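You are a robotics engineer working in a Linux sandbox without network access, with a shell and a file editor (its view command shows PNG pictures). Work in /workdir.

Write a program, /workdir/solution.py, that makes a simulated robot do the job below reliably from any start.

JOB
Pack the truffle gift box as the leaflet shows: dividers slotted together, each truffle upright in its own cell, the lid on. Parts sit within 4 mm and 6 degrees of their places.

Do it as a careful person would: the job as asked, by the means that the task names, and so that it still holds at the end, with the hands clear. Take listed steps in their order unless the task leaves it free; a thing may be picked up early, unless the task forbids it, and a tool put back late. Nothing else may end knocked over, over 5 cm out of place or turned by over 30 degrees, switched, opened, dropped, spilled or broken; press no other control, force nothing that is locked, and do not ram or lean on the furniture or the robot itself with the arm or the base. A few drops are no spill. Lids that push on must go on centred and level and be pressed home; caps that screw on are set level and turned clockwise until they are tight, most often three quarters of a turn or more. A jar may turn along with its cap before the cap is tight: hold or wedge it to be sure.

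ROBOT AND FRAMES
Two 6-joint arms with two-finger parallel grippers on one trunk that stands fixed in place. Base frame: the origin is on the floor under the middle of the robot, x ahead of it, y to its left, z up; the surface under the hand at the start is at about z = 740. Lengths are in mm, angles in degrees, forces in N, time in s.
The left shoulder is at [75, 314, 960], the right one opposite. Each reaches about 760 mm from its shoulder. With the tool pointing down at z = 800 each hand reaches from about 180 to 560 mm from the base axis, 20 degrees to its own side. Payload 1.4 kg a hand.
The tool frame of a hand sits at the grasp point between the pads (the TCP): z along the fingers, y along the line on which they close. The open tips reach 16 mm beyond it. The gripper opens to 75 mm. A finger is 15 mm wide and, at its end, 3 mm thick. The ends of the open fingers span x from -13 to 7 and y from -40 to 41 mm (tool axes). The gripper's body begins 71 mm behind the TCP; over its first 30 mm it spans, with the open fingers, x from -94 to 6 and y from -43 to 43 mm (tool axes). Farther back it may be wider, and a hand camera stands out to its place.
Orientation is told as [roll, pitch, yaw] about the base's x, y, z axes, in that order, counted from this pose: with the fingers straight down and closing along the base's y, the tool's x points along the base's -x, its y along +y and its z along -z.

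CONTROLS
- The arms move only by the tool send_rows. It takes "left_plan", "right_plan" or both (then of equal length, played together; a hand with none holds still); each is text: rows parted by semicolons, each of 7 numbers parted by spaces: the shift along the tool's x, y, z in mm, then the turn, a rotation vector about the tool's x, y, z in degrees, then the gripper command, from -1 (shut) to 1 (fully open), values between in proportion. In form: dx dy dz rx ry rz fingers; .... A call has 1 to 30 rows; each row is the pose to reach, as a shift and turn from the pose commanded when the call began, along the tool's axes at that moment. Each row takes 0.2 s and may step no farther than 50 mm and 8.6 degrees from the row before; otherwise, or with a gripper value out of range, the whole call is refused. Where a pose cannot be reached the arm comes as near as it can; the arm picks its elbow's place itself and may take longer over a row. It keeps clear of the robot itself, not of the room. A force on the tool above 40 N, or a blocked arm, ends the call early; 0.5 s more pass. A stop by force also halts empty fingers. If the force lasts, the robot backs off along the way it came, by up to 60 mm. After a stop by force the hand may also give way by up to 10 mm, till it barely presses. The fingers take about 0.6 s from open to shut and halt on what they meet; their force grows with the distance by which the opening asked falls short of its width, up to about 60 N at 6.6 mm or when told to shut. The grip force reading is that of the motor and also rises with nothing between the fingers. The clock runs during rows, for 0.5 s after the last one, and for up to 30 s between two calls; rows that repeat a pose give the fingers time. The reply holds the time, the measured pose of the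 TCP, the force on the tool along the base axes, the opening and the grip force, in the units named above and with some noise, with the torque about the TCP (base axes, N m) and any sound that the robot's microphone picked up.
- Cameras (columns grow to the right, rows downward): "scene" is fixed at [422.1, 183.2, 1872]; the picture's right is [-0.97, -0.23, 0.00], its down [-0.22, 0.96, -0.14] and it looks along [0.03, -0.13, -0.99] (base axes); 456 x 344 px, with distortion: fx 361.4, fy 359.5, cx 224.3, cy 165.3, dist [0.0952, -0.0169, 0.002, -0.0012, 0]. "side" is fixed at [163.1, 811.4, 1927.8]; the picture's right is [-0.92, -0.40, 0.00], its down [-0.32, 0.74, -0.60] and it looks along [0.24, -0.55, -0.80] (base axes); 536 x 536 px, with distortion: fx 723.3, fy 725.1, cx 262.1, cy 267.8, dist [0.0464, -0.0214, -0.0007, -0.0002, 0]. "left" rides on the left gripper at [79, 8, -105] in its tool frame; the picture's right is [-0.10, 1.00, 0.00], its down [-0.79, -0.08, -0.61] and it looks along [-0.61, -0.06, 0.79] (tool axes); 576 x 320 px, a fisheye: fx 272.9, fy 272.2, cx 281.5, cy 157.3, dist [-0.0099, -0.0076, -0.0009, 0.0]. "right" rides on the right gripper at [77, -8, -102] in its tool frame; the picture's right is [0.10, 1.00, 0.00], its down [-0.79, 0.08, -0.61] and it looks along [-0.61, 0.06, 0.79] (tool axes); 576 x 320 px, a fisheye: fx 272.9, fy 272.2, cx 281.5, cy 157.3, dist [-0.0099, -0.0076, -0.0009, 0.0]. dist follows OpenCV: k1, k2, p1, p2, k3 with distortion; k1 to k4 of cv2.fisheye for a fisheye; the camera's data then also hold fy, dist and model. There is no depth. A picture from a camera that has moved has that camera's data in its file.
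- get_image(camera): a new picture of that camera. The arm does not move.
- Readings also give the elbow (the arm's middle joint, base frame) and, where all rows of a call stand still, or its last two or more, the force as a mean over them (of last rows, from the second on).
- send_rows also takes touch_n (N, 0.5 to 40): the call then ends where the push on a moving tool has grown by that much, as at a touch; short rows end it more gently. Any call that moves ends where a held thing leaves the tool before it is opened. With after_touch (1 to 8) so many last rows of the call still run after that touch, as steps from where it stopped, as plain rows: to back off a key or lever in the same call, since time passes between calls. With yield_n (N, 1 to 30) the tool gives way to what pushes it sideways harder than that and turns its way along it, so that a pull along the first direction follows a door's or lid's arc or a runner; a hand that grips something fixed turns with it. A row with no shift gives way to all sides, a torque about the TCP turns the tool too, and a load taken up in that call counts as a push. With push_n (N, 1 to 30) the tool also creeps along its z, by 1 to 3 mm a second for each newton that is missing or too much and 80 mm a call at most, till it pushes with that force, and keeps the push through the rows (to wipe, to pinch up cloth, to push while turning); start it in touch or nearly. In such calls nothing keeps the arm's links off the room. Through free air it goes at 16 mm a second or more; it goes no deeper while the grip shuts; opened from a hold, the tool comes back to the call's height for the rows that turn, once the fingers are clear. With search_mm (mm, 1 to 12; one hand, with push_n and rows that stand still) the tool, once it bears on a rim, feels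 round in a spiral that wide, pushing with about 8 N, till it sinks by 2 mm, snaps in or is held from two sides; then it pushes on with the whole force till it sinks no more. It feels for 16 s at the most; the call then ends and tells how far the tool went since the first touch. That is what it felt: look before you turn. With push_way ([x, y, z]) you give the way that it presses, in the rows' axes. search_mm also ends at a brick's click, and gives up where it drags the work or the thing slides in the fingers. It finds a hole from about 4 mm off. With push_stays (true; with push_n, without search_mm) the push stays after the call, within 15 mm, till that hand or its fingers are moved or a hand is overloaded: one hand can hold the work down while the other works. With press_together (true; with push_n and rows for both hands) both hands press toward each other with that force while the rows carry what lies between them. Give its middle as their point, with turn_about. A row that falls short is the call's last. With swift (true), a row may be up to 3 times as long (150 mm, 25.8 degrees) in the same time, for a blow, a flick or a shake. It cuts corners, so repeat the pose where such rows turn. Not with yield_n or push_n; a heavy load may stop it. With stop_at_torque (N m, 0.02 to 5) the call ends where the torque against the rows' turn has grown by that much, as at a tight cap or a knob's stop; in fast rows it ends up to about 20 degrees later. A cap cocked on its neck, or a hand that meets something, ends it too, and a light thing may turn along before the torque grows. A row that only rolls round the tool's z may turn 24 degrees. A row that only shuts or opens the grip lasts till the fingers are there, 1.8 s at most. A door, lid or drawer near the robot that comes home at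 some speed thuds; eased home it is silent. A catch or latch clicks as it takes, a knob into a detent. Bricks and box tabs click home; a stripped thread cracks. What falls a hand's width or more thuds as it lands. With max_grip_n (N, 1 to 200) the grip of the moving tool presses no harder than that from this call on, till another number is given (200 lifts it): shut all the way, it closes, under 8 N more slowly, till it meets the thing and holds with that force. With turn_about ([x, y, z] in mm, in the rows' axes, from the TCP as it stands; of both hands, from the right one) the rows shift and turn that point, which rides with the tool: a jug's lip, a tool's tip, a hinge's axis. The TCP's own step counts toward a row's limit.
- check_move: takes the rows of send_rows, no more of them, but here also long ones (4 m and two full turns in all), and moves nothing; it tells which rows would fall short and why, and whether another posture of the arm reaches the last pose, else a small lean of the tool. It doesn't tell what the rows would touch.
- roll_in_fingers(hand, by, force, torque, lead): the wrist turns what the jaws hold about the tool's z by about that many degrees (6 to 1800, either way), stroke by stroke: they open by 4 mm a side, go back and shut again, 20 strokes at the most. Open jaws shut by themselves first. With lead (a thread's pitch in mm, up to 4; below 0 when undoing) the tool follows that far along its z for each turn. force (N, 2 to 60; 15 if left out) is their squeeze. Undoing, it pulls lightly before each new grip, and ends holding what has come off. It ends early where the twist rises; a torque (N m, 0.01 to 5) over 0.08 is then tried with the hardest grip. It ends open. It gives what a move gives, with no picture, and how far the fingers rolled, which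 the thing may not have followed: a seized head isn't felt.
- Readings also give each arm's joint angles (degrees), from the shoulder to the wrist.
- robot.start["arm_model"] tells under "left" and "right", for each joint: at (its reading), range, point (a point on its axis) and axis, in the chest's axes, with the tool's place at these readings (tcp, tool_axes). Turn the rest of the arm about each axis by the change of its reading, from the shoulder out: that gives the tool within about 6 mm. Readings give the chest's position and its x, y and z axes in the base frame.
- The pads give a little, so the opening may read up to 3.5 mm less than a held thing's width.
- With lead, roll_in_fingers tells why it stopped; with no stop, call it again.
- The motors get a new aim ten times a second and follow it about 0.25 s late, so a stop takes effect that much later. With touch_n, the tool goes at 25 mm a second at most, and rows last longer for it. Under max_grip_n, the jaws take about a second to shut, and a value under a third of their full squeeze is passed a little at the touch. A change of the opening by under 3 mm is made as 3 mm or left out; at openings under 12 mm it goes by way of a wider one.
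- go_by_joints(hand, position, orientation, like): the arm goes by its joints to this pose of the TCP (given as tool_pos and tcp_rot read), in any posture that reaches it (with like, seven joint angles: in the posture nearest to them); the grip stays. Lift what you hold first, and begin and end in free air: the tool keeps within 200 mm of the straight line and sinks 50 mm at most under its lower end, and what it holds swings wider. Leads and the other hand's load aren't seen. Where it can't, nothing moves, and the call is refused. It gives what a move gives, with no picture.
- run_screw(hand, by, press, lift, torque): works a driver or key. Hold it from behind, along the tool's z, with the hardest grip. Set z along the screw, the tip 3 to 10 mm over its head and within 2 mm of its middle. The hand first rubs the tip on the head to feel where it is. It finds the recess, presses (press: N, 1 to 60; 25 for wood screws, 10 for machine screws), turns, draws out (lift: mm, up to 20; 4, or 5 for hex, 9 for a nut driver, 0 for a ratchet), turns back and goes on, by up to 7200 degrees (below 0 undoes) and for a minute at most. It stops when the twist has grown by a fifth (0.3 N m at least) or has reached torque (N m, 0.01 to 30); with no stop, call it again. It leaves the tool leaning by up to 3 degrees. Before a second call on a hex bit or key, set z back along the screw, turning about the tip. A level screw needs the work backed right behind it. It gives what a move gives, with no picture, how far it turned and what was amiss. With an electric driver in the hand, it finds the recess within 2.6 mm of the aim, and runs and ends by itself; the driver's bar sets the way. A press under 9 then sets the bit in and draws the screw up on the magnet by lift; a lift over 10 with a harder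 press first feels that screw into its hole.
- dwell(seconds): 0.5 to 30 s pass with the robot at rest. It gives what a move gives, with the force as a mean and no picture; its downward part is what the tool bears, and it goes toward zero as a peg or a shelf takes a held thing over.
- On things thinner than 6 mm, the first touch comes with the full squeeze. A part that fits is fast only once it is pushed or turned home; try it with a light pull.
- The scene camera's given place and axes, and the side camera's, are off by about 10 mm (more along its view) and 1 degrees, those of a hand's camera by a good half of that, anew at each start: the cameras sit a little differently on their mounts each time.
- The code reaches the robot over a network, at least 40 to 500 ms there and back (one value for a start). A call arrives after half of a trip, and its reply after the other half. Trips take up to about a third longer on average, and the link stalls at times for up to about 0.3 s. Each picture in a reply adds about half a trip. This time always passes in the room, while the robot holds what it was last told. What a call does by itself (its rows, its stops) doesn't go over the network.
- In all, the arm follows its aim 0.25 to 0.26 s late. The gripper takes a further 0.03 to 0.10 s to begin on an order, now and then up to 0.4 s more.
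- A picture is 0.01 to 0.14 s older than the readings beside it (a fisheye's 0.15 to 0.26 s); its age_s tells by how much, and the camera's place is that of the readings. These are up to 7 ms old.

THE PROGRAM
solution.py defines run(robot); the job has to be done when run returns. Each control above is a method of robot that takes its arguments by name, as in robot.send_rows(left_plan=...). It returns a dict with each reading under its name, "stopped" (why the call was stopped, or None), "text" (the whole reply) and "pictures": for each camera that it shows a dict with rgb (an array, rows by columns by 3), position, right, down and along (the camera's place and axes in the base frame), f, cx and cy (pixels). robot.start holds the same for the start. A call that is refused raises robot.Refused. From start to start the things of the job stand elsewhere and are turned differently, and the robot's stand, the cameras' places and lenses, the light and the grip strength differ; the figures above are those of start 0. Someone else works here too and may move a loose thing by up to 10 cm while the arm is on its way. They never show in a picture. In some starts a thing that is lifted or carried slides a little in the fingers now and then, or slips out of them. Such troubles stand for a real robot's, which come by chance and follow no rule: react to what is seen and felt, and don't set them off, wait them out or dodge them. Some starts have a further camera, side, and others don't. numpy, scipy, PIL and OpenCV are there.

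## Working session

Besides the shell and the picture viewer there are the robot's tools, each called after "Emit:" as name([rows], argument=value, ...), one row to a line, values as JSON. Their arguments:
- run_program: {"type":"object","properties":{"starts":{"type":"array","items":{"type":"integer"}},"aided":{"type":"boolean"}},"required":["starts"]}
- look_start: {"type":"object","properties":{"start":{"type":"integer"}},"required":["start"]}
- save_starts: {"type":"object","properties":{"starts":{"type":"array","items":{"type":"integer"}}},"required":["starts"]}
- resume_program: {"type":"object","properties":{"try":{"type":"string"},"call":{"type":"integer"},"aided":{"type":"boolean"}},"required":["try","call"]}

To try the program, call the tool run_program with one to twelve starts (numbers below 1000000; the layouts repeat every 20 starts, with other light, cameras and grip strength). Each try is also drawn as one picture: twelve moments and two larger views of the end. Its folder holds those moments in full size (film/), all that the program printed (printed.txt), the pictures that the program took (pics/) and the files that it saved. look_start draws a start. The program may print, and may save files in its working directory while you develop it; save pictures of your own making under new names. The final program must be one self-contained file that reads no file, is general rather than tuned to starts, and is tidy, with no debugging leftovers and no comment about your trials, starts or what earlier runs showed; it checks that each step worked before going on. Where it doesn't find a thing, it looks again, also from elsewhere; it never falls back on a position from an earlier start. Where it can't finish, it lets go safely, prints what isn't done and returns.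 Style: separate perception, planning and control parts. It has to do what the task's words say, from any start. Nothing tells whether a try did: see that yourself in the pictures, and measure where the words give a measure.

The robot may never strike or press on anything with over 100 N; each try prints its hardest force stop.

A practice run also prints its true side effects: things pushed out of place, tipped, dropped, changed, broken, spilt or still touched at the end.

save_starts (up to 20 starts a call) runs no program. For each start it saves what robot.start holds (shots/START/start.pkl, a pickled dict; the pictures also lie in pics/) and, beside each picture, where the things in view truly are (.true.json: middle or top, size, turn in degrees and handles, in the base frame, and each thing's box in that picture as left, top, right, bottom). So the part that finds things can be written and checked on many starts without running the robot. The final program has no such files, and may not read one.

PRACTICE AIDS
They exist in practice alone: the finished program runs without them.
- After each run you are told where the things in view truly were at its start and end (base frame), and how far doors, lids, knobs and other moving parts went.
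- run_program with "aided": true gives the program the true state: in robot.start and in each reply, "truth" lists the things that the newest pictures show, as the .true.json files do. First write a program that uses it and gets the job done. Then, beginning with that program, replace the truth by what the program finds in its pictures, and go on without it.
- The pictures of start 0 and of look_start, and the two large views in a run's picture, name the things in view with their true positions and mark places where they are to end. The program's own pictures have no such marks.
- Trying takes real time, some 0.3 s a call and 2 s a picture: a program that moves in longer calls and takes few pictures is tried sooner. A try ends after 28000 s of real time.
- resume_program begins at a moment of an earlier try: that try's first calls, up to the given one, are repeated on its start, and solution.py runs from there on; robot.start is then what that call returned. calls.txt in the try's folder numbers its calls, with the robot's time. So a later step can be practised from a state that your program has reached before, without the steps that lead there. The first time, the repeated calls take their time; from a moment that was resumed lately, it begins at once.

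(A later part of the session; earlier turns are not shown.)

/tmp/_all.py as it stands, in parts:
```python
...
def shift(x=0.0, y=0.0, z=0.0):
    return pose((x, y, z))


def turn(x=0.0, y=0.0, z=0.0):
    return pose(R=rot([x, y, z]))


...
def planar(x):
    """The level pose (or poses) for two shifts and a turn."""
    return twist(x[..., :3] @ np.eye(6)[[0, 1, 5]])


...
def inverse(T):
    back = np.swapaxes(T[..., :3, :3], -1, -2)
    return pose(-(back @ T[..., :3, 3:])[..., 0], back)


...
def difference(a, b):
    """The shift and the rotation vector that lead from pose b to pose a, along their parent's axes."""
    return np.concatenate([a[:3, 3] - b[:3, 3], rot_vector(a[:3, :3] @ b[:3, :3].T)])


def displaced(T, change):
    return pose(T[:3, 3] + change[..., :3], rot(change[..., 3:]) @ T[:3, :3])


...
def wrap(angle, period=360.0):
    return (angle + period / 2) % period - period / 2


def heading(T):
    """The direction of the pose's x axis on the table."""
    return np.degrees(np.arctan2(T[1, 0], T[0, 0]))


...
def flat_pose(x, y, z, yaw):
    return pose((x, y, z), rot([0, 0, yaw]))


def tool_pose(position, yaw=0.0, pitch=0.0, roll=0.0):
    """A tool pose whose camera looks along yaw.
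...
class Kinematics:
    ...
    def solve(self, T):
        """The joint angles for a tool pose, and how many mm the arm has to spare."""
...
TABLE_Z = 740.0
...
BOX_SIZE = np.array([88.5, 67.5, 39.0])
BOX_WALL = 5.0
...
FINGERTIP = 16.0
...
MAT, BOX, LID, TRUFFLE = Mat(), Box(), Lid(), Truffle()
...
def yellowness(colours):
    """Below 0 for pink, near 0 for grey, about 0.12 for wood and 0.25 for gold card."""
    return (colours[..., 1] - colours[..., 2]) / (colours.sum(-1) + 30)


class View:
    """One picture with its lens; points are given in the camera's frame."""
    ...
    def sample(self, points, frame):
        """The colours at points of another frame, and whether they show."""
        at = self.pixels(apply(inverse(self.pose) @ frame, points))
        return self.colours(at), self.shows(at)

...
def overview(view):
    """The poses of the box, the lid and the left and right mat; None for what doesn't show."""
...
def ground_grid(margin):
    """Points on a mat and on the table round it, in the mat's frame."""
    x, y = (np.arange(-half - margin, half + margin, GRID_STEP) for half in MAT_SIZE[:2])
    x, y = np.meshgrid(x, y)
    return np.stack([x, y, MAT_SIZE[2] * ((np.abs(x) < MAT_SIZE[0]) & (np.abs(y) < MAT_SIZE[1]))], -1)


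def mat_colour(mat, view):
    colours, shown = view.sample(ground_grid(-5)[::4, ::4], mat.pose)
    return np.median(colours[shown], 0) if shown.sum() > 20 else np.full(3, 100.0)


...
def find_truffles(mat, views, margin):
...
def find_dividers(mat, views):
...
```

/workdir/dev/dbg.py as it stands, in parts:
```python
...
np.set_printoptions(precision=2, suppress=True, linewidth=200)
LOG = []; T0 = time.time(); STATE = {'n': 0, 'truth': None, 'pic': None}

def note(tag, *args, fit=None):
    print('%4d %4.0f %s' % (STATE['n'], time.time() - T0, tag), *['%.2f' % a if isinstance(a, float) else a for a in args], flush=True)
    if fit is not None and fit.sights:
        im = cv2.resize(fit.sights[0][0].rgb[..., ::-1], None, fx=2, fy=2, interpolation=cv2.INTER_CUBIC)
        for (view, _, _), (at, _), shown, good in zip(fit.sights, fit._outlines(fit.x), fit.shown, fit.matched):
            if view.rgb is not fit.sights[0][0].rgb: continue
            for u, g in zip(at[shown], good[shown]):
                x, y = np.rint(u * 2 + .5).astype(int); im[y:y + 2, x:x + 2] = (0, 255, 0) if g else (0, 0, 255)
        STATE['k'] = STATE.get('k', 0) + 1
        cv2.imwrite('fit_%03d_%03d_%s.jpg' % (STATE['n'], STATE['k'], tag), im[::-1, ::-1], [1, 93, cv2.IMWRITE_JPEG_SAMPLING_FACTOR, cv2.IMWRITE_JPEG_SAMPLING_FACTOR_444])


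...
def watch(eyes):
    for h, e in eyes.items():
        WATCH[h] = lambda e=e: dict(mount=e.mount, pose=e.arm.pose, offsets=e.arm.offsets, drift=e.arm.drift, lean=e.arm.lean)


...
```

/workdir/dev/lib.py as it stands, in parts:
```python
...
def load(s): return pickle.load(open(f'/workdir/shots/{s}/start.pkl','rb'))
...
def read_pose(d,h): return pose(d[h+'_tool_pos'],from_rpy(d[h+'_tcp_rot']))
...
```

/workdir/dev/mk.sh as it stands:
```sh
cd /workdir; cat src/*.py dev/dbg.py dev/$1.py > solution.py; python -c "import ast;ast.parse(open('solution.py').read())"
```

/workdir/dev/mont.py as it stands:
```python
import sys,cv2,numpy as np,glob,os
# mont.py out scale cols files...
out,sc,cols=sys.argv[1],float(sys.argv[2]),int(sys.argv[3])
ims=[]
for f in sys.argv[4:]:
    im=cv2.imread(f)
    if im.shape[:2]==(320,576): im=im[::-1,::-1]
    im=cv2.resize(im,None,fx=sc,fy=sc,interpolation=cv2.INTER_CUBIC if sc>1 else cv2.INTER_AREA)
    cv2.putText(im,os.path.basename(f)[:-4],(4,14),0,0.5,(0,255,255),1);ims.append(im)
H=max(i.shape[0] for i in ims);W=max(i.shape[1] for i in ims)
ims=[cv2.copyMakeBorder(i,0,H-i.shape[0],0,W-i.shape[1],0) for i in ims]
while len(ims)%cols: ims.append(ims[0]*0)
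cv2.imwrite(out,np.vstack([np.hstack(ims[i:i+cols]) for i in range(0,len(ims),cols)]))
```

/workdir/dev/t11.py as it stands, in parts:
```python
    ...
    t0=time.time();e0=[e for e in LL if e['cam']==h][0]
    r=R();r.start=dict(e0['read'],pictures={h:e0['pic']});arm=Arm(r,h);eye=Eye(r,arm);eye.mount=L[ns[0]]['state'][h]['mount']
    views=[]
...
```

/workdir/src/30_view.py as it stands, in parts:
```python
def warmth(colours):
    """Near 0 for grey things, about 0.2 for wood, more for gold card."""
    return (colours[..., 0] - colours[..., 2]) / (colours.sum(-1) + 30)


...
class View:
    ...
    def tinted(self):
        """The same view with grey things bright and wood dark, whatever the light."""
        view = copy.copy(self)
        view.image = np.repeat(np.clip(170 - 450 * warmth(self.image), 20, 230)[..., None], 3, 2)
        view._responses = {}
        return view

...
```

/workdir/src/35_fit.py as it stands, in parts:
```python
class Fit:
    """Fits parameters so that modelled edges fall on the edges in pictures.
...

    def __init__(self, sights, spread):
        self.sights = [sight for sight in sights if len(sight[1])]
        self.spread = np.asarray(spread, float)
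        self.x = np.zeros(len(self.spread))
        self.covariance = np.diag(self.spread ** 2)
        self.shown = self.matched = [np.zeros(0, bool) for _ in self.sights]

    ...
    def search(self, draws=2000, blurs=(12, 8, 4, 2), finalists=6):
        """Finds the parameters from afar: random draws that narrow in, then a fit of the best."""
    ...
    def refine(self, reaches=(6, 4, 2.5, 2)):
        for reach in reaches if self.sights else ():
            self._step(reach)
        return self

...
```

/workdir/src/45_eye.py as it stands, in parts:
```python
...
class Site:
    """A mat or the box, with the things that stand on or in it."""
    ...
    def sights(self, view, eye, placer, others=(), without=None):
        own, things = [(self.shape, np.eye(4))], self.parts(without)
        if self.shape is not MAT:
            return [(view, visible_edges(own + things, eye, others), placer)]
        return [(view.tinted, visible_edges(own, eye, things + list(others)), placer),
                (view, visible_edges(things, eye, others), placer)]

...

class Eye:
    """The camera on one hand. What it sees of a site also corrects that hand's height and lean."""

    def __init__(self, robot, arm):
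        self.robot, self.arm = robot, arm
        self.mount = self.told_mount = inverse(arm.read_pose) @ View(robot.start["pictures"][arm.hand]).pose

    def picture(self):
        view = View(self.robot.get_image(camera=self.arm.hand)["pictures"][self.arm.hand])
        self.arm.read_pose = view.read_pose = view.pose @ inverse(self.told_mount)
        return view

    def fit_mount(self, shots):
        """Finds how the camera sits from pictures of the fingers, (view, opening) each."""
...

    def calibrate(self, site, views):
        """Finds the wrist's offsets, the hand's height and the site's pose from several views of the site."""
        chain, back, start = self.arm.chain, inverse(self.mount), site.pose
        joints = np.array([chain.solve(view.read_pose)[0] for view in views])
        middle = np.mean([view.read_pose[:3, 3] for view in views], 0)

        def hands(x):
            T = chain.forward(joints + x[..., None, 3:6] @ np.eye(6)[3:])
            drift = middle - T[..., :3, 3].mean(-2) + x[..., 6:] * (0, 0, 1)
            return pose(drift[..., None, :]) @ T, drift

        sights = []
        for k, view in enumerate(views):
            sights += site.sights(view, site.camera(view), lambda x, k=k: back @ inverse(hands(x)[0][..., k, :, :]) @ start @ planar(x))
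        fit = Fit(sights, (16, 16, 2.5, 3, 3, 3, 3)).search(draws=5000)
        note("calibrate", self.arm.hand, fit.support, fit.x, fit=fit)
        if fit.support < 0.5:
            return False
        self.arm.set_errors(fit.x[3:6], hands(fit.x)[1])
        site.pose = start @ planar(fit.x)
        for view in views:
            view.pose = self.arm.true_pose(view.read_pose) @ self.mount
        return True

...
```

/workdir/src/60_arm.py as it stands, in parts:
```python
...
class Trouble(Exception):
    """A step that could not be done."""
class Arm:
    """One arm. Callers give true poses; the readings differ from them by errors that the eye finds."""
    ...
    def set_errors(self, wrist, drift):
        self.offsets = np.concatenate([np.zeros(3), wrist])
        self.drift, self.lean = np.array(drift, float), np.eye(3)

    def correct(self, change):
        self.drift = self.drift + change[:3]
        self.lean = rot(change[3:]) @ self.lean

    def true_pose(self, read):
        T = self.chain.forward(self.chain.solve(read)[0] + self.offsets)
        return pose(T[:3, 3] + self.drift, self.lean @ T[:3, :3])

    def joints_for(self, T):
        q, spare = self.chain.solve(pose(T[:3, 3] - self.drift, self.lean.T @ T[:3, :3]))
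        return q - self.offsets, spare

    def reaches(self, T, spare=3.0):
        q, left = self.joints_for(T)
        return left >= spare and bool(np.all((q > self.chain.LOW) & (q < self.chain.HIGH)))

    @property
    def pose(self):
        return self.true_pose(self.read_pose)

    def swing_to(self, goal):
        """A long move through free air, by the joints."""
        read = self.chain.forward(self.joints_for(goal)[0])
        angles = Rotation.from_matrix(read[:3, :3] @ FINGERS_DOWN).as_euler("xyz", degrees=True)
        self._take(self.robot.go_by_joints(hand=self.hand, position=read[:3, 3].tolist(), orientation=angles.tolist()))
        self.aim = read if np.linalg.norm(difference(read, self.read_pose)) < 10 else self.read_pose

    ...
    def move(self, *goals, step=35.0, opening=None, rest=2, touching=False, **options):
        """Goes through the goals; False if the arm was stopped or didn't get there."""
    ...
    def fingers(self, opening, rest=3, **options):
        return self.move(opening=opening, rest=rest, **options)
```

View /tmp/a.png

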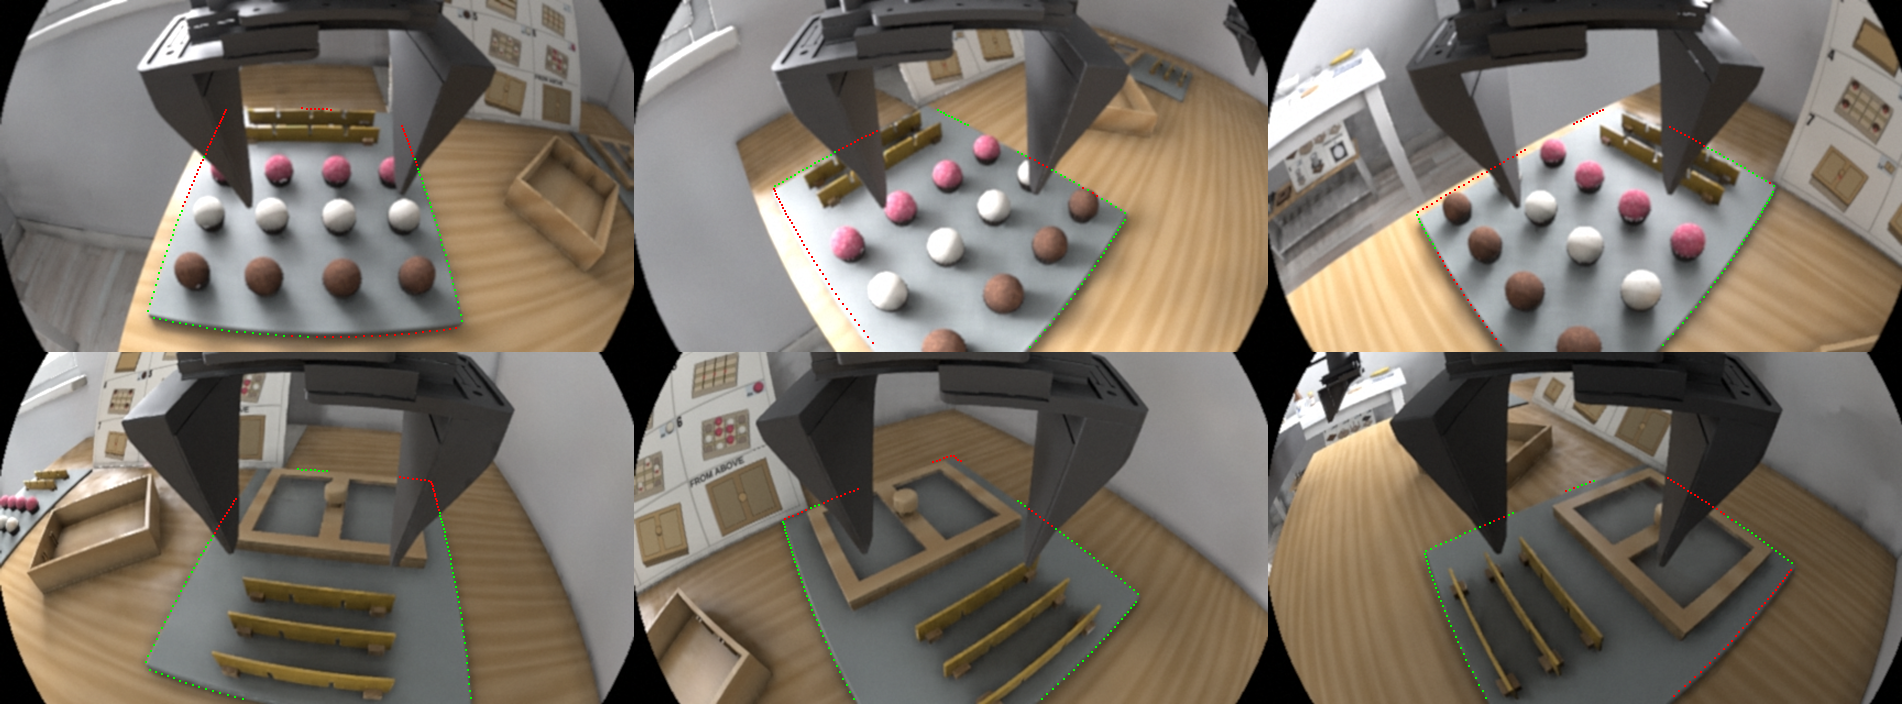

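```bash
cd /workdir; python - <<'E'
p='src/30_view.py';s=open(p).read()
s=s.replace('''        """The same view with grey things bright and wood dark, whatever the light."""
        view = copy.copy(self)
        view.image = np.repeat(np.clip(170 - 450 * warmth(self.image), 20, 230)[..., None], 3, 2)
''','''        """The same view with grey things bright, and wood and glare dark, whatever the light."""
        view = copy.copy(self)
        glare = np.maximum(self.image[..., 0] - 205, 0)
        view.image = np.repeat(np.clip(170 - 450 * warmth(self.image) - 1.5 * glare, 20, 230)[..., None], 3, 2)
''')
open(p,'w').write(s)
E
cd dev; sed -i 's/arm=Arm(r,h);/arm=Arm(r,h);arm.opening=74.8;/' t11.py;  python t11.py 2 13 | head -70
```

```text
   calibrate left 0.61 [ 4.27 -5.32 -1.84  1.07 -4.89  0.26  2.27]
   bar 0.26 [ 75.16 -16.68   8.  ] 96.00
   fit long divider 0.48 [18.43  0.5  -1.84]
   fit short divider 0.53 [-3.48  1.24 -1.76]
   peak 0.68 [-114.8  -27.1    8. ]
   fit truffle 0.74 [-0.02  0.89 -0.  ]
   colour [0.84 0.62 0.52] 1.3512194 0.84085083
   peak 0.67 [-114.8  -84.6    8. ]
   fit truffle 0.75 [ 0.88 -0.79 -0.  ]
   colour [0.83 0.6  0.51] 1.3640838 0.8420716
   peak 0.60 [  7.7 -84.6   8. ]
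   fit truffle 0.73 [ 0.48 -1.18  0.  ]
   colour [1.5  0.84 1.  ] 1.7811087 1.1855502
   peak 0.58 [-114.8   32.9    8. ]
   fit truffle 0.48 [-0.43  0.64 -0.  ]
   peak 0.56 [  5.2 -27.1   8. ]
   fit truffle 0.67 [ 0.77  1.65 -0.  ]
   colour [1.57 0.87 1.05] 1.8126868 1.2069514
   peak 0.55 [-52.3 -84.6   8. ]
   fit truffle 0.75 [-0.65 -0.94 -0.  ]
   colour [1.55 1.52 1.45] 1.0190678 0.95151496
   peak 0.53 [-117.3   87.9    8. ]
   fit truffle 0.44 [-0.5   0.97 -0.  ]
   peak 0.52 [-54.8  32.9   8. ]
   fit truffle 0.65 [0.21 0.35 0.  ]
   peak 0.51 [-54.8 -27.1   8. ]
   fit truffle 0.68 [1.07 0.81 0.  ]
   colour [1.7  1.67 1.62] 1.0141815 0.9693955
   peak 0.44 [ 2.7 30.4  8. ]
   fit truffle 0.38 [ 0.18  1.94 -0.  ]
   peak 0.42 [-4.8 75.4  8. ]
   fit truffle 0.32 [-0.69 -0.33  0.  ]
   peak 0.38 [-54.8  90.4   8. ]
   fit truffle 0.60 [-0.64  1.37 -0.  ]
   peak 0.34 [ 72.7 -62.1   8. ]
   fit truffle 0.47 [1.06 1.61 0.  ]
   peak 0.34 [62.7 55.4  8. ]
   fit truffle 0.40 [-0.42 -0.89  0.  ]
   peak 0.32 [ 97.7 -47.1   8. ]
   fit truffle 0.42 [ 0.05 -0.63 -0.  ]
   peak 0.31 [102.7  57.9   8. ]
   fit truffle 0.49 [-0.08 -2.24  0.  ]
   peak 0.31 [107.7  90.4   8. ]
   fit truffle 0.43 [-1.35 -1.18  0.  ]
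   peak 0.30 [77.7 32.9  8. ]
   fit truffle 0.36 [ 0.35 -0.48 -0.  ]
13 left [582.52 342.2 ] -1.0425767432504964 t 0.8 0.7 0.4 6
      carob carob [-0.76 -2.92]       carob carob [-0.93 -4.11]       raspb cocon [61.14 -6.72]       raspb cocon [60.02 -4.36]       cocon cocon [ 0.02 -5.37]       cocon cocon [ 0.32 -4.12] 
   calibrate right 0.78 [-3.11  6.07 -1.21 -1.83  1.12  0.18  3.16]
   peak 0.36 [80.2 -9.6  8. ]
   fit truffle 0.36 [0.98 1.34 0.  ]
   peak 0.33 [90.2 60.4  8. ]
   fit truffle 0.27 [-0.98 -0.5   0.  ]
   peak 0.32 [-114.8   27.9    8. ]
   fit truffle 0.47 [1.09 0.9  0.  ]
   peak 0.31 [ 97.7 107.9   8. ]
   fit truffle 0.44 [ 2.19 -0.19 -0.  ]
   peak 0.30 [180.2 105.4   0. ]
   fit truffle 0.33 [-0.14  1.2   0.  ]
   peak 0.30 [-117.3  -32.1    8. ]
   fit truffle 0.34 [-1.92  0.44  0.  ]
13 right [ 582.59 -273.06] -0.26804849137125014 t 0.7 0.1 0.4 0
```

```bash
cd /workdir; python - <<'E'
p='src/45_eye.py';s=open(p).read()
a=s.index("    def calibrate(self, site, views):")
s=s[:a]+'''    def look(self, site, spreads=(NEAR, FAR), held=(), without=None):
        """Takes a picture and finds the site in it; returns the view, or None.

        held lists what is in the hand, as (shape, pose in the tool frame).
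        """
        view = self.view()
        return view if self.locate(site, view, spreads, held, without) else None

    def locate(self, site, view, spreads, held=(), without=None):
        hand, back, start = self.arm.pose, inverse(self.mount), site.pose

        def change(x):
            return x[..., 3:] @ np.eye(6)[[2, 3, 4]]

        def placer(x):
            return back @ inverse(displaced(hand, change(x))) @ start @ planar(x)

        def prepared(x, spread):
            camera = inverse(placer(x))
            others = [(shape, camera @ back @ T) for shape, T in held]
            return Fit(site.sights(view, camera[:3, 3], placer, others, without), np.array(spread)[[0, 0, 1, 2, 3, 3]], x)

        best = None
        for spread in spreads:
            x = prepared(np.zeros(6), spread).search(draws=int(np.clip(250 * spread[0], 800, 9000))).x
            fit = prepared(x, spread).refine((3, 2))
            if best is None or fit.support > best.support + 0.03:
                best = fit
            if best.support > 0.7:
                break
        note("locate", self.arm.hand, type(site.shape).__name__, best.support, best.x, fit=best)
        if best.support < 0.55:
            return False
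        site.pose = start @ planar(best.x)
        self.arm.correct(change(best.x))
        view.pose = self.arm.pose @ self.mount
        return True

    def learn(self, site, sightings):
        """Fits the arm's errors to sightings of the site: (pose read, the site's pose in the tool frame) each."""
        arm, start = self.arm, site.pose

        def misfit(x):
            arm.set_errors(x[:3], x[3:6])
            hands = [arm.true_pose(read) for read, _ in sightings]
            seen = [start @ planar(x[6:]) @ inverse(relative) for _, relative in sightings]
            drift = np.mean([hand[:3, 3] - read[:3, 3] for hand, (read, _) in zip(hands, sightings)], 0)
            return np.concatenate([difference(a, b) / (1, 1, 1.5, 0.3, 0.3, 0.3) for a, b in zip(hands, seen)]
                                  + [x[:3] / 4, drift / (1, 1, 10)])

        x = least_squares(misfit, np.zeros(9), x_scale=(1, 1, 1, 3, 3, 3, 3, 3, 1), ftol=1e-4).x
        worst = np.abs(misfit(x)).max()
        note("learn", arm.hand, x, float(worst))
        site.pose = start @ planar(x[6:])
        return worst < 4
'''
s=s.replace('''class Eye:
    """The camera on one hand. What it sees of a site also corrects that hand's height and lean."""
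''','''# How far a look may correct (the site's shift, its turn, the hand's height, its lean).
NEAR, FAR, UNKNOWN = (4, 1.5, 2.5, 0.7), (35, 10, 4, 1), (18, 4, 5, 3.5)


class Eye:
    """The camera on one hand. What it sees of a site also corrects that hand's height and lean."""
''')
s=s.replace("self.arm.read_pose = view.read_pose = view.pose @","self.arm.read_pose = view.pose @")
open(p,'w').write(s)
p='src/35_fit.py';s=open(p).read()
s=s.replace("def __init__(self, sights, spread):","def __init__(self, sights, spread, x=None):").replace("self.x = np.zeros(len(self.spread))","self.x = np.zeros(len(self.spread)) if x is None else x")
open(p,'w').write(s)
p='src/60_arm.py';s=open(p).read()
s=s.replace('''    def reaches(self, T, spare=3.0):
        q, left = self.joints_for(T)
        return left >= spare and bool(np.all((q > self.chain.LOW) & (q < self.chain.HIGH)))
''','''    def reaches(self, T, spare=12.0):
        """Whether the pose leaves the elbow bent, both as it is read and as it truly is."""
        q, left = self.joints_for(T)
        return min(left, self.chain.solve(T)[1]) >= spare and bool(np.all((q > self.chain.LOW) & (q < self.chain.HIGH)))
''')
open(p,'w').write(s)
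E
cat > src/55_plan.py <<'E'


# ======================================================================
# Planning
# ======================================================================

WORK_PLACE = (400.0, 10.0)


def bearing(arm, T):
    x, y = T[:2, 3] - arm.chain.root[:2]
    return np.degrees(np.arctan2(y, x))


def upright(T):
    """The level pose at the same place, turned alike."""
    return flat_pose(*T[:3, 3], heading(T))


def facing(T, direction):
    """The pose of a thing that is alike end for end, with its x axis as near to the direction as can be."""
    return T @ turn(z=180) if abs(wrap(heading(T) - direction)) > 90 else T


def tips_at(point, yaw=0.0, pitch=0.0, roll=0.0):
    """The tool pose that has its fingertips at the point."""
    return tool_pose(point, yaw, pitch, roll) @ shift(z=-FINGERTIP)


def least_pitch(arm, make, pitches=np.arange(0, 46, 3.0)):
    """The first of the poses make(pitch) that the arm reaches."""
    return next((make(pitch) for pitch in pitches if arm.reaches(make(pitch))), make(pitches[-1]))


def viewpoint(arm, site, ahead, aside, height, yaw=0.0, pitch=10.0):
    """A tool pose near the site, told as the arm faces it."""
    frame = flat_pose(*site.pose[:2, 3], TABLE_Z, bearing(arm, site.pose))
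    return least_pitch(arm, lambda more: frame @ tool_pose((ahead, aside, height), yaw, pitch + more))
E
cat > src/70_job.py <<'E'


class Packer:
    """The job, step by step."""

    def __init__(self, robot):
        self.robot = robot
        self.arms = [Arm(robot, hand) for hand in ("left", "right")]
        self.eyes = {arm: Eye(robot, arm) for arm in self.arms}
        self.mats, self.box = {}, None

    def park(self, arm):
        here = arm.pose
        arm.move(shift(z=max(0.0, TABLE_Z + 110 - here[2, 3])) @ here, tool_pose((280, 310 * arm.side, TABLE_Z + 130)))

    def wake(self, arm):
        arm.swing_to(tool_pose((280, 310 * arm.side, TABLE_Z + 130)))
        shots = []
        for opening in (20, 45, Arm.OPEN):
            arm.fingers(opening)
            shots.append((self.eyes[arm].picture(), arm.opening))
        self.eyes[arm].fit_mount(shots)

    def take_overview(self):
        found = overview(View(self.robot.get_image(camera="scene")["pictures"]["scene"]))
        self.box = Site(BOX, found["box"])
        self.mats = {arm: Site(MAT, found[arm.hand]) for arm in self.arms}
        self.lid_guess = found["lid"]

    def calibrate(self, arm):
        eye, sightings = self.eyes[arm], []
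        for ahead, aside, height, yaw in ((-60, 0, 110, 0), (-20, 55, 90, -35), (-20, -55, 90, 35)):
            arm.move(viewpoint(arm, self.box, ahead, aside, height, yaw), opening=Arm.OPEN)
            if eye.look(self.box, (NEAR, UNKNOWN) if sightings else (UNKNOWN, FAR)):
                sightings.append((arm.read_pose, inverse(arm.pose) @ self.box.pose))
                eye.learn(self.box, sightings)

    def fetch_box(self, arm):
        eye, box = self.eyes[arm], self.box
        arm.move(viewpoint(arm, box, -70, 0, 110, pitch=20), opening=30)
        if not eye.look(box, (UNKNOWN, FAR)):
            raise Trouble("the box")
        box.pose = facing(box.pose, 90 * arm.side)
        wall = (BOX_SIZE[0] - BOX_WALL / 2, 0, BOX_SIZE[2] - 12)
        grip = inverse(box.pose) @ least_pitch(arm, lambda pitch: box.pose @ tips_at(wall, -90 * arm.side, 18 + pitch))
        for height in (45, 18):
            arm.move(shift(z=height) @ box.pose @ grip)
            if not eye.look(box):
                raise Trouble("the box")
        arm.move(box.pose @ grip, step=15)
        arm.fingers(2.5, rest=4)
        goal = flat_pose(*WORK_PLACE, TABLE_Z, 90 * arm.side)
        arm.move(shift(z=1) @ goal @ grip, step=15)
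        arm.fingers(20)
        box.pose = goal
        arm.move(shift(z=50) @ arm.pose)

    def survey(self, arm):
        eye, mat, views = self.eyes[arm], self.mats[arm], []
        mat.things = []
        for ahead, aside, yaw in ((-90, 50, -45), (-125, 0, 0), (-90, -50, 45)):
            arm.move(viewpoint(arm, mat, ahead, aside, 130, yaw), opening=Arm.OPEN)
            view = eye.look(mat, [(4, 1, 1.5, 0.4) if views else (18, 2.5, 1.5, 0.4)])
            if view:
                view.pose = inverse(mat.pose) @ view.pose
                views.append(view)
        for view in views:
            view.pose = mat.pose @ view.pose
        find_dividers(mat, views)
        find_truffles(mat, views, 40)
E
cat >> dev/dbg.py <<'E'


def save(job, name):
    """checkpoint for resume_program"""
    objs = [job] + job.arms + list(job.eyes.values()); robot = job.robot
    class P(pickle.Pickler):
        def persistent_id(s, o):
            if o is robot: return 'robot'
            if isinstance(o, Shape): return next(k for k, v in globals().items() if v is o)
            if isinstance(o, type) and globals().get(o.__name__) is o: return o.__name__
            if isinstance(o, dict) and 'pictures' in o: return 'reply'
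    P(open('cp_%s.pkl' % name, 'wb')).dump((STATE['n'], job)); print('checkpoint', name, 'call', STATE['n'])


def restore(robot, path):
    class U(pickle.Unpickler):
        def persistent_load(s, k): return robot if k == 'robot' else robot.start if k == 'reply' else globals()[k]
    STATE['n'], job = U(open(path, 'rb')).load(); watch({a.hand: e for a, e in job.eyes.items()})
    return job


def truth(name):
    return [(t['centre'], t['yaw'], t['tilt']) for t in STATE['truth'] or [] if name in t['name']]


def report(site):
    print('site', site.pose[:3, 3], round(heading(site.pose), 1), [(t.kind[:5], *np.round((site.pose @ t.place)[:2, 3]).astype(int).tolist()) for t in site.things])
E
cat > dev/e5.py <<'E'


def main(robot):
    job = Packer(robot); watch({a.hand: e for a, e in job.eyes.items()}); L, R = job.arms
    job.wake(R); job.wake(L); job.take_overview()
    job.fetch_box(L); job.calibrate(L); report(job.box); print(truth('box'))
    for k in range(3): job.eyes[L].picture(); print(L.read_pose[:3, 3])
    job.park(L); job.calibrate(R); report(job.box)
    job.survey(R); report(job.mats[R]); job.park(R)
    job.survey(L); report(job.mats[L]); save(job, 'surveyed')
E
sh dev/mk.sh e5
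```

```text
(no output)
```

Emit:
run_program(starts=[8,13], aided=true)

```text
start 8: the program ran to its end; ended at 91 s after 55 calls; force stops 0; side effects: none; picture: runs/007_start8/film.png
truly, at the start (base frame, mm): gift box middle [546.0, 52.0, 759.0], turned -80.0 degrees; long divider middle [653.0, 345.0, 759.0], turned -92.0 degrees; long divider middle [693.0, 344.0, 759.0], turned -92.0 degrees; short divider middle [448.0, -275.0, 759.0], turned -90.0 degrees; short divider middle [483.0, -275.0, 759.0], turned -90.0 degrees; short divider middle [518.0, -275.0, 759.0], turned -90.0 degrees; carob truffle middle [466.0, 438.0, 763.0], turned -92.0 degrees; carob truffle middle [464.0, 380.0, 763.0], turned -92.0 degrees; carob truffle middle [462.0, 322.0, 763.0], turned -92.0 degrees; carob truffle middle [461.0, 264.0, 763.0], turned -92.0 degrees; coconut truffle middle [526.0, 436.0, 763.0], turned -92.0 degrees; coconut truffle middle [524.0, 378.0, 763.0], turned -92.0 degrees; coconut truffle middle [522.0, 320.0, 763.0], turned -92.0 degrees; coconut truffle middle [521.0, 262.0, 763.0], turned -92.0 degrees; raspberry truffle middle [586.0, 434.0, 763.0], turned -92.0 degrees; raspberry truffle middle [584.0, 376.0, 763.0], turned -92.0 degrees
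truly, at the end (base frame, mm): gift box middle [405.0, 20.0, 759.0], turned -91.0 degrees; long divider middle [653.0, 345.0, 759.0], turned -92.0 degrees; long divider middle [693.0, 344.0, 759.0], turned -92.0 degrees; short divider middle [448.0, -275.0, 759.0], turned -90.0 degrees; short divider middle [483.0, -275.0, 759.0], turned -90.0 degrees; short divider middle [518.0, -275.0, 759.0], turned -90.0 degrees; carob truffle middle [466.0, 438.0, 763.0], turned -92.0 degrees; carob truffle middle [464.0, 380.0, 763.0], turned -92.0 degrees; carob truffle middle [462.0, 322.0, 763.0], turned -92.0 degrees; carob truffle middle [461.0, 264.0, 763.0], turned -92.0 degrees; coconut truffle middle [526.0, 436.0, 763.0], turned -92.0 degrees; coconut truffle middle [524.0, 378.0, 763.0], turned -92.0 degrees; coconut truffle middle [522.0, 320.0, 763.0], turned -92.0 degrees; coconut truffle middle [521.0, 262.0, 763.0], turned -92.0 degrees; raspberry truffle middle [586.0, 434.0, 763.0], turned -92.0 degrees; raspberry truffle middle [584.0, 376.0, 763.0], turned -92.0 degrees
1] 1.3396181 0.83643645
  55   80 peak 0.73 [-114.8   27.9    8. ]
  55   80 fit truffle 0.88 [-0.27  1.16 -0.  ]
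  55   80 colour [0.9  0.68 0.58] 1.319892 0.8550288
  55   80 peak 0.71 [-114.8  -29.6    8. ]
  55   80 fit truffle 0.82 [-0.37  0.85 -0.  ]
  55   80 colour [0.96 0.71 0.59] 1.3413259 0.8274064
  55   80 peak 0.70 [  5.2 -87.1   8. ]
  55   80 fit truffle 0.93 [-0.84 -0.07  0.  ]
  55   80 colour [1.56 0.94 1.12] 1.6604664 1.184331
  55   80 peak 0.69 [-114.8  -87.1    8. ]
  55   80 fit truffle 0.85 [-0.35  0.13  0.  ]
  55   80 colour [1.02 0.75 0.61] 1.3597636 0.8155299
  55   80 peak 0.69 [-54.8 -87.1   8. ]
  55   80 fit truffle 0.92 [-0.16 -0.22  0.  ]
  55   80 colour [1.59 1.73 1.8 ] 0.9176458 1.0366125
  55   80 peak 0.66 [  5.2 -29.6   8. ]
  55   80 fit truffle 0.92 [-0.67  0.37 -0.  ]
  55   80 colour [1.56 0.95 1.15] 1.6503646 1.2110088
  55   80 peak 0.65 [-54.8 -29.6   8. ]
  55   80 fit truffle 0.92 [ 0.07  0.45 -0.  ]
  55   80 colour [1.59 1.73 1.8 ] 0.9176058 1.0415945
  55   80 peak 0.63 [ 5.2 27.9  8. ]
  55   80 fit truffle 0.83 [-0.64  0.8  -0.  ]
  55   80 colour [1.42 0.83 1.01] 1.7080678 1.2148818
  55   80 peak 0.63 [-54.8  27.9   8. ]
  55   80 fit truffle 0.95 [ 0.16  0.98 -0.  ]
  55   80 colour [1.59 1.73 1.81] 0.91808873 1.0469618
  55   80 peak 0.56 [ 5.2 85.4  8. ]
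  55   80 fit truffle 0.79 [-0.03  0.98 -0.  ]
  55   80 colour [1.49 0.87 1.06] 1.7113113 1.2223519
  55   80 peak 0.50 [-54.8  87.9   8. ]
  55   80 fit truffle 0.95 [ 0.52 -0.96 -0.  ]
  55   80 colour [1.59 1.73 1.82] 0.9173013 1.0501201
  55   80 peak 0.37 [ 97.7 -54.6   8. ]
  55   80 fit truffle 0.51 [ 1.42 -0.01  0.  ]
  55   80 peak 0.35 [70.2 60.4  8. ]
  55   80 fit truffle 0.47 [ 1.06 -0.12 -0.  ]
  55   80 peak 0.35 [105.2  65.4   8. ]
  55   80 fit truffle 0.53 [-1.24 -0.73  0.  ]
  55   80 peak 0.35 [-142.3   97.9    8. ]
  55   80 fit truffle 0.39 [ 1.45 -0.17  0.  ]
  55   80 peak 0.34 [ 65.2 -62.1   8. ]
  55   80 fit truffle 0.48 [ 0.08  2.48 -0.  ]
  55   80 peak 0.33 [107.7  95.4   8. ]
  55   80 fit truffle 0.39 [-0.48  0.05 -0.  ]
  55   80 peak 0.33 [107.7 -97.1   8. ]
  55   80 fit truffle 0.53 [-1.15 -0.46 -0.  ]
site [577.63 340.98 740.  ] -1.5 [('carob', 465, 431), ('carob', 463, 373), ('carob', 462, 315), ('raspb', 580, 254), ('carob', 460, 257), ('cocon', 520, 255), ('raspb', 581, 312), ('cocon', 522, 313), ('raspb', 583, 370), ('cocon', 524, 371), ('raspb', 585, 427), ('cocon', 526, 429)]
checkpoint surveyed call 55

start 13: the program ran to its end; ended at 81 s after 55 calls; force stops 0; side effects: none; picture: runs/007_start13/film.png
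truly, at the start (base frame, mm): gift box middle [558.0, 17.0, 759.0], turned -55.0 degrees; long divider middle [658.0, 350.0, 759.0], turned -90.0 degrees; long divider middle [698.0, 350.0, 759.0], turned -90.0 degrees; short divider middle [448.0, -275.0, 759.0], turned -90.0 degrees; short divider middle [483.0, -275.0, 759.0], turned -90.0 degrees; short divider middle [518.0, -275.0, 759.0], turned -90.0 degrees; carob truffle middle [468.0, 437.0, 763.0], turned -90.0 degrees; carob truffle middle [468.0, 379.0, 763.0], turned -90.0 degrees; carob truffle middle [468.0, 321.0, 763.0], turned -90.0 degrees; carob truffle middle [468.0, 263.0, 763.0], turned -90.0 degrees; coconut truffle middle [528.0, 437.0, 763.0], turned -90.0 degrees; coconut truffle middle [528.0, 379.0, 763.0], turned -90.0 degrees; coconut truffle middle [528.0, 321.0, 763.0], turned -90.0 degrees; coconut truffle middle [528.0, 263.0, 763.0], turned -90.0 degrees; raspberry truffle middle [588.0, 437.0, 763.0], turned -90.0 degrees; raspberry truffle middle [588.0, 379.0, 763.0], turned -90.0 degrees
truly, at the end (base frame, mm): gift box middle [408.0, 16.0, 759.0], turned -88.0 degrees; long divider middle [658.0, 350.0, 759.0], turned -90.0 degrees; long divider middle [698.0, 350.0, 759.0], turned -90.0 degrees; short divider middle [448.0, -275.0, 759.0], turned -90.0 degrees; short divider middle [483.0, -275.0, 759.0], turned -90.0 degrees; short divider middle [518.0, -275.0, 759.0], turned -90.0 degrees; carob truffle middle [468.0, 437.0, 763.0], turned -90.0 degrees; carob truffle middle [468.0, 379.0, 763.0], turned -90.0 degrees; carob truffle middle [468.0, 321.0, 763.0], turned -90.0 degrees; carob truffle middle [468.0, 263.0, 763.0], turned -90.0 degrees; coconut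 truffle middle [528.0, 437.0, 763.0], turned -90.0 degrees; coconut truffle middle [528.0, 379.0, 763.0], turned -90.0 degrees; coconut truffle middle [528.0, 321.0, 763.0], turned -90.0 degrees; coconut truffle middle [528.0, 263.0, 763.0], turned -90.0 degrees; raspberry truffle middle [588.0, 437.0, 763.0], turned -90.0 degrees; raspberry truffle middle [588.0, 379.0, 763.0], turned -90.0 degrees
 85.4    8. ]
  55   72 fit truffle 0.84 [ 1.83  0.98 -0.  ]
  55   72 colour [0.91 0.68 0.58] 1.3317195 0.84707975
  55   72 peak 0.71 [-114.8   27.9    8. ]
  55   72 fit truffle 0.76 [-0.33  0.45 -0.  ]
  55   72 colour [0.86 0.64 0.54] 1.3398615 0.83812094
  55   72 peak 0.70 [-114.8  -87.1    8. ]
  55   72 fit truffle 0.82 [-0.35  0.02  0.  ]
  55   72 colour [0.83 0.61 0.52] 1.3524959 0.84762347
  55   72 peak 0.68 [-114.8  -29.6    8. ]
  55   72 fit truffle 0.76 [-0.31  0.26 -0.  ]
  55   72 colour [0.82 0.61 0.51] 1.3500888 0.84368515
  55   72 peak 0.66 [  5.2 -29.6   8. ]
  55   72 fit truffle 0.90 [-0.88  0.07 -0.  ]
  55   72 colour [1.52 0.84 1.03] 1.8149881 1.2283168
  55   72 peak 0.65 [ 2.7 27.9  8. ]
  55   72 fit truffle 0.82 [ 1.41  0.5  -0.  ]
  55   72 colour [1.39 0.77 0.93] 1.7967064 1.1987835
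  55   72 peak 0.62 [ 2.7 85.4  8. ]
  55   72 fit truffle 0.81 [1.35 0.54 0.  ]
  55   72 colour [1.5  0.84 1.  ] 1.7837834 1.1924723
  55   72 peak 0.60 [  5.2 -87.1   8. ]
  55   72 fit truffle 0.85 [-1.1  -0.41  0.  ]
  55   72 colour [1.43 0.77 0.93] 1.8597128 1.2129525
  55   72 peak 0.58 [-54.8 -87.1   8. ]
  55   72 fit truffle 0.78 [ 0.08  0.01 -0.  ]
  55   72 colour [1.64 1.64 1.57] 0.999993 0.9593294
  55   72 peak 0.58 [-54.8 -29.6   8. ]
  55   72 fit truffle 0.73 [-0.44 -0.02  0.  ]
  55   72 colour [1.71 1.72 1.67] 0.9933862 0.9691318
  55   72 peak 0.54 [-54.8  27.9   8. ]
  55   72 fit truffle 0.73 [-0.17  0.46 -0.  ]
  55   72 colour [1.75 1.77 1.72] 0.99090403 0.9731301
  55   72 peak 0.43 [-54.8  85.4   8. ]
  55   72 fit truffle 0.71 [-0.    0.28 -0.  ]
  55   72 colour [1.86 1.89 1.85] 0.98530304 0.9804776
  55   72 peak 0.38 [ 95.2 -54.6   8. ]
  55   72 fit truffle 0.64 [ 1.    2.19 -0.  ]
  55   72 peak 0.36 [ 62.7 -62.1   8. ]
  55   72 fit truffle 0.63 [1.05 2.52 0.  ]
  55   72 peak 0.35 [-142.3  100.4    8. ]
  55   72 fit truffle 0.39 [ 0.71 -0.47  0.  ]
  55   72 peak 0.35 [110.2  95.4   8. ]
  55   72 fit truffle 0.37 [1.31 0.66 0.  ]
  55   72 peak 0.33 [107.7  65.4   8. ]
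  55   72 fit truffle 0.57 [-2.47  0.54 -0.  ]
  55   72 peak 0.33 [75.2 65.4  8. ]
  55   72 fit truffle 0.41 [ 0.17 -0.21 -0.  ]
site [585.16 346.56 740.  ] 0.1 [('carob', 469, 433), ('carob', 470, 375), ('carob', 470, 259), ('carob', 470, 317), ('raspb', 590, 317), ('raspb', 589, 375), ('raspb', 589, 433), ('raspb', 589, 259), ('cocon', 531, 259), ('cocon', 530, 317), ('cocon', 530, 375), ('cocon', 530, 432)]
checkpoint surveyed call 55
```

```bash
cd /workdir; python - <<'E'
p='dev/dbg.py';s=open(p).read()
s=s.replace("for a in args], flush=True)","for a in args], flush=True, file=NOTES)").replace("LOG = [];","NOTES = open('notes.txt', 'w'); LOG = [];")
open(p,'w').write(s)
E
grep -v -e peak -e "fit truffle" -e colour runs/007_start8/printed.txt | cut -c1-140 | sed -n '9,75p'
```

```text
  16   21 move left [485.4  70.  852.6] [-0.87 -0.42  2.6  -0.12 -0.62  0.38] [-5.3  2.4  0.3] 29.80 None
  17   22 locate left Box 0.79 [-12.52   2.07   4.64  -2.84   0.63   1.69]
  18   24 move left [523.8  131.1  827.56] [ 1.45 -1.07  0.35 -0.31  0.01 -0.52] [-4.9  1.6  0.4] 29.80 None
  19   25 locate left Box 0.77 [21.25 85.95 -3.    2.   -0.07  0.65]
  20   27 move left [436.6  135.5  798.26] [-1.56  2.24 -1.96  0.34  0.97 -0.13] [ 3.7 -0.9 -1.7] 29.80 None
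  21   28 locate left Box 0.67 [ 3.8   0.7   0.01 -1.3  -0.24  0.21]
  22   30 move left [436.1  136.2  784.46] [-0.64 -0.66  2.25 -0.12 -0.08  0.08] [0.3 0.5 1. ] 29.80 None
  23   31 move left [435.   136.4  783.56] [-1.42 -0.13  0.22 -0.17  0.04  0.01] [ 3.1 -1.2  1.4] 4.80 None
  24   33 move left [400.2   96.5  785.06] [ 5.14  0.5   1.85  0.16 -1.44  1.93] [ 4.  -0.8 -0.3] 4.80 None
  25   35 move left [395.5   96.   784.26] [-2.13 -0.25  0.12  0.15  0.18 -0.3 ] [ 1.1 -1.1 -0.9] 19.70 None
  26   36 move left [396.2   93.6  832.56] [ 0.7  -2.4  -1.7   0.09  0.5  -0.76] [-0.1  0.2 -2.5] 19.70 None
  27   37 move left [353.5   50.2  850.36] [-0.85  1.26  0.36 -0.08  0.13 -0.1 ] [-2.6  2.1  0.4] 75.00 None
  28   38 locate left Box 0.72 [ 5.17 -5.2   2.5   0.18  0.24 -0.75]
  28   38 learn left [ 1.73 -0.74  0.12  7.04 -3.12 -1.77 -0.02  0.02 -0.02] 0.43
  29   40 move left [423.92  69.74 827.98] [-0.86 -0.58 -1.98 -0.01 -0.27 -0.1 ] [-3.4  1.2  0.3] 75.00 None
  30   41 locate left Box 0.62 [-1.98 -1.71  0.1   0.68 -0.38 -0.1 ]
  30   41 learn left [ 1.72 -1.22 -2.14  6.62 -2.4  -1.4   0.87  2.54 -2.37] 0.79
  31   43 move left [351.73 -12.78 828.29] [-2.15  2.8  -1.82  0.04  0.87 -0.81] [ 3.  -4.2 -1.3] 75.00 None
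  32   44 locate left Box 0.76 [-0.97  2.36  0.04 -1.37  0.28  0.32]
  32   44 learn left [ 1.9  -1.44 -3.57  7.29 -3.8  -1.86 -0.7  -1.33 -1.46] 1.19
site [403.37  12.32 740.  ] 88.8 []
[([405.0, 20.0, 759.0], -91.0, 0)]
[352.8  -14.59 829.48]
[352.7  -14.58 829.48]
[352.7  -14.58 829.48]
  36   48 move left [278.74 311.31 871.27] [-1.25  1.34  1.32  0.3  -0.37  0.34] [ 1.8  0.  -0.7] 75.00 None
  37   50 move right [359.1 -27.3 851.1] [ 0.11  0.76  1.1   0.07 -0.07 -0.29] [-2.7 -3.1 -0.1] 75.00 None
  38   51 locate right Box 0.78 [-10.29  -7.06  -1.92   4.27   2.86  -5.3 ]
  38   51 learn right [ -5.82  -1.42   0.27 -21.23 -13.43   3.02  -0.05  -0.03  -0.06] 1.45
  39   53 move right [358.24  31.18 831.62] [-0.93  0.73  1.57  0.33  0.08  0.28] [-3.5 -2.9 -1.2] 75.00 None
  40   54 locate right Box 0.76 [ 2.43  2.21  0.18 -0.32 -0.02  0.3 ]
  40   54 learn right [ -5.85  -0.74   3.01 -20.34 -13.81   2.81   0.65  -1.31   2.73] 1.46
  41   56 move right [432.88 -52.65 828.82] [ 2.23 -2.87 -1.06 -0.51  0.03 -0.24] [-0.4  0.  -1.6] 75.00 None
  42   57 locate right Box 0.65 [-2.78 -0.97 -0.09 -0.06 -0.13  0.12]
  42   57 learn right [ -5.76  -0.96   1.86 -21.15 -12.98   2.81   1.95   1.44  -1.12] 1.61
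site [409.04   4.12 740.  ] 88.5 []
  43   61 move right [ 489.01 -240.86  868.22] [-0.59  2.26 -1.74  0.28  0.09  0.58] [3.7 0.8 0.1] 75.00 None
  44   62 locate right Mat 1.00 [ 6.27 -1.26  0.5   0.1   0.21  0.02]
  45   64 move right [ 462.16 -294.98  869.76] [ 0.53 -0.28 -0.21 -0.51  0.12 -0.69] [ 5.1  0.1 -1.3] 75.00 None
  46   65 locate right Mat 0.94 [-0.95 -1.42 -0.15  1.36  0.21  0.41]
  47   67 move right [ 495.08 -346.6   871.37] [-1.12 -1.07  1.19 -0.01 -0.4  -0.32] [-5.2  0.2 -1.2] 75.00 None
  48   68 locate right Mat 0.99 [ 0.42 -0.96 -0.05 -0.12  0.21 -0.53]
site [ 586.11 -295.48  740.  ] -0.3 []
  49   71 move right [ 278.4  -306.39  869.79] [-1.63  3.41 -0.13  0.65  0.1   0.71] [ 3.6 -0.7 -0.6] 75.00 None
  50   72 move left [492.85 378.11 870.3 ] [-0.23  0.04  0.31  0.03  0.    0.23] [-5.  -1.4  0.1] 75.00 None
  51   73 locate left Mat 0.93 [-8.51 10.4   1.22  0.71 -0.96  0.03]
  52   75 move left [453.09 331.27 867.91] [-0.4  -2.72 -2.17 -0.43  0.47 -0.58] [4.8 1.  0.8] 75.00 None
  53   76 locate left Mat 0.81 [ 1.02 -2.72 -0.23  1.12  0.12  0.01]
  54   78 move left [492.98 284.91 871.11] [-0.35  0.03  1.2  -0.07 -0.5  -0.29] [-3.9  0.6  0.4] 75.00 None
  55   79 locate left Mat 0.90 [-1.35 -1.   -0.28  0.11  0.42  0.01]
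site [577.63 340.98 740.  ] -1.5 [('carob', 465, 431), ('carob', 463, 373), ('carob', 462, 315), ('raspb', 580, 254), ('carob', 460, 257), (
checkpoint surveyed call 55
```

```bash
cd /workdir; cat >> dev/lib.py <<'E'
def restore(path,robot=None):
    class U(pickle.Unpickler):
        def persistent_load(s,k): return robot if k=='robot' else {} if k=='reply' else globals()[k]
    return U(open(path,'rb')).load()[1]
E
cat > dev/t12.py <<'E'
from lib import *
import lib
def note(tag,*a,fit=None):
    if tag in('bar','fit'): print('  ',tag,*['%.2f'%x if isinstance(x,float) else x for x in a])
lib.note=note
for run in sys.argv[1:]:
  job=restore(f'/workdir/runs/{run}/cp_surveyed.pkl');L={e['n']:e for e in pickle.load(open(f'/workdir/runs/{run}/log.pkl','rb'))}
  for arm,ns in zip(job.arms,((51,53,55),(44,46,48))):
    mat=job.mats[arm];mat.things=[];eye=job.eyes[arm];views=[]
    class R: pass
    for n in ns:
        eye.robot=R();eye.robot.get_image=lambda camera:dict(pictures={arm.hand:L[n]['pic']})
        v=eye.look(mat,[(4,1,1.5,.4)]);v.pose=inverse(mat.pose)@v.pose;views.append(v)
    for v in views: v.pose=mat.pose@v.pose
    grid=ground_grid(0);column=grid[:,:,None]+np.outer((3,7,11,15,19),(0,0,1));ims=[]
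    for v in views:
        c,sh=v.sample(column,mat.pose);share=np.clip((yellowness(c)-yellowness(mat_colour(mat,v))-.08)/.12,0,1)
        ims.append((np.where(sh,share,.5).mean(-1)*255).astype(np.uint8))
    cv2.imwrite(f'/tmp/g_{arm.hand}.png',cv2.resize(np.hstack(ims),None,fx=4,fy=4,interpolation=0))
    find_dividers(mat,views)
    print([(t.kind,(mat.pose@t.place)[:2,3]) for t in mat.things])
E
cd dev; python t12.py 007_start8; python mont.py /tmp/a.png 1 1 /tmp/g_left.png /tmp/g_right.png
```

```text
[]
[]
```

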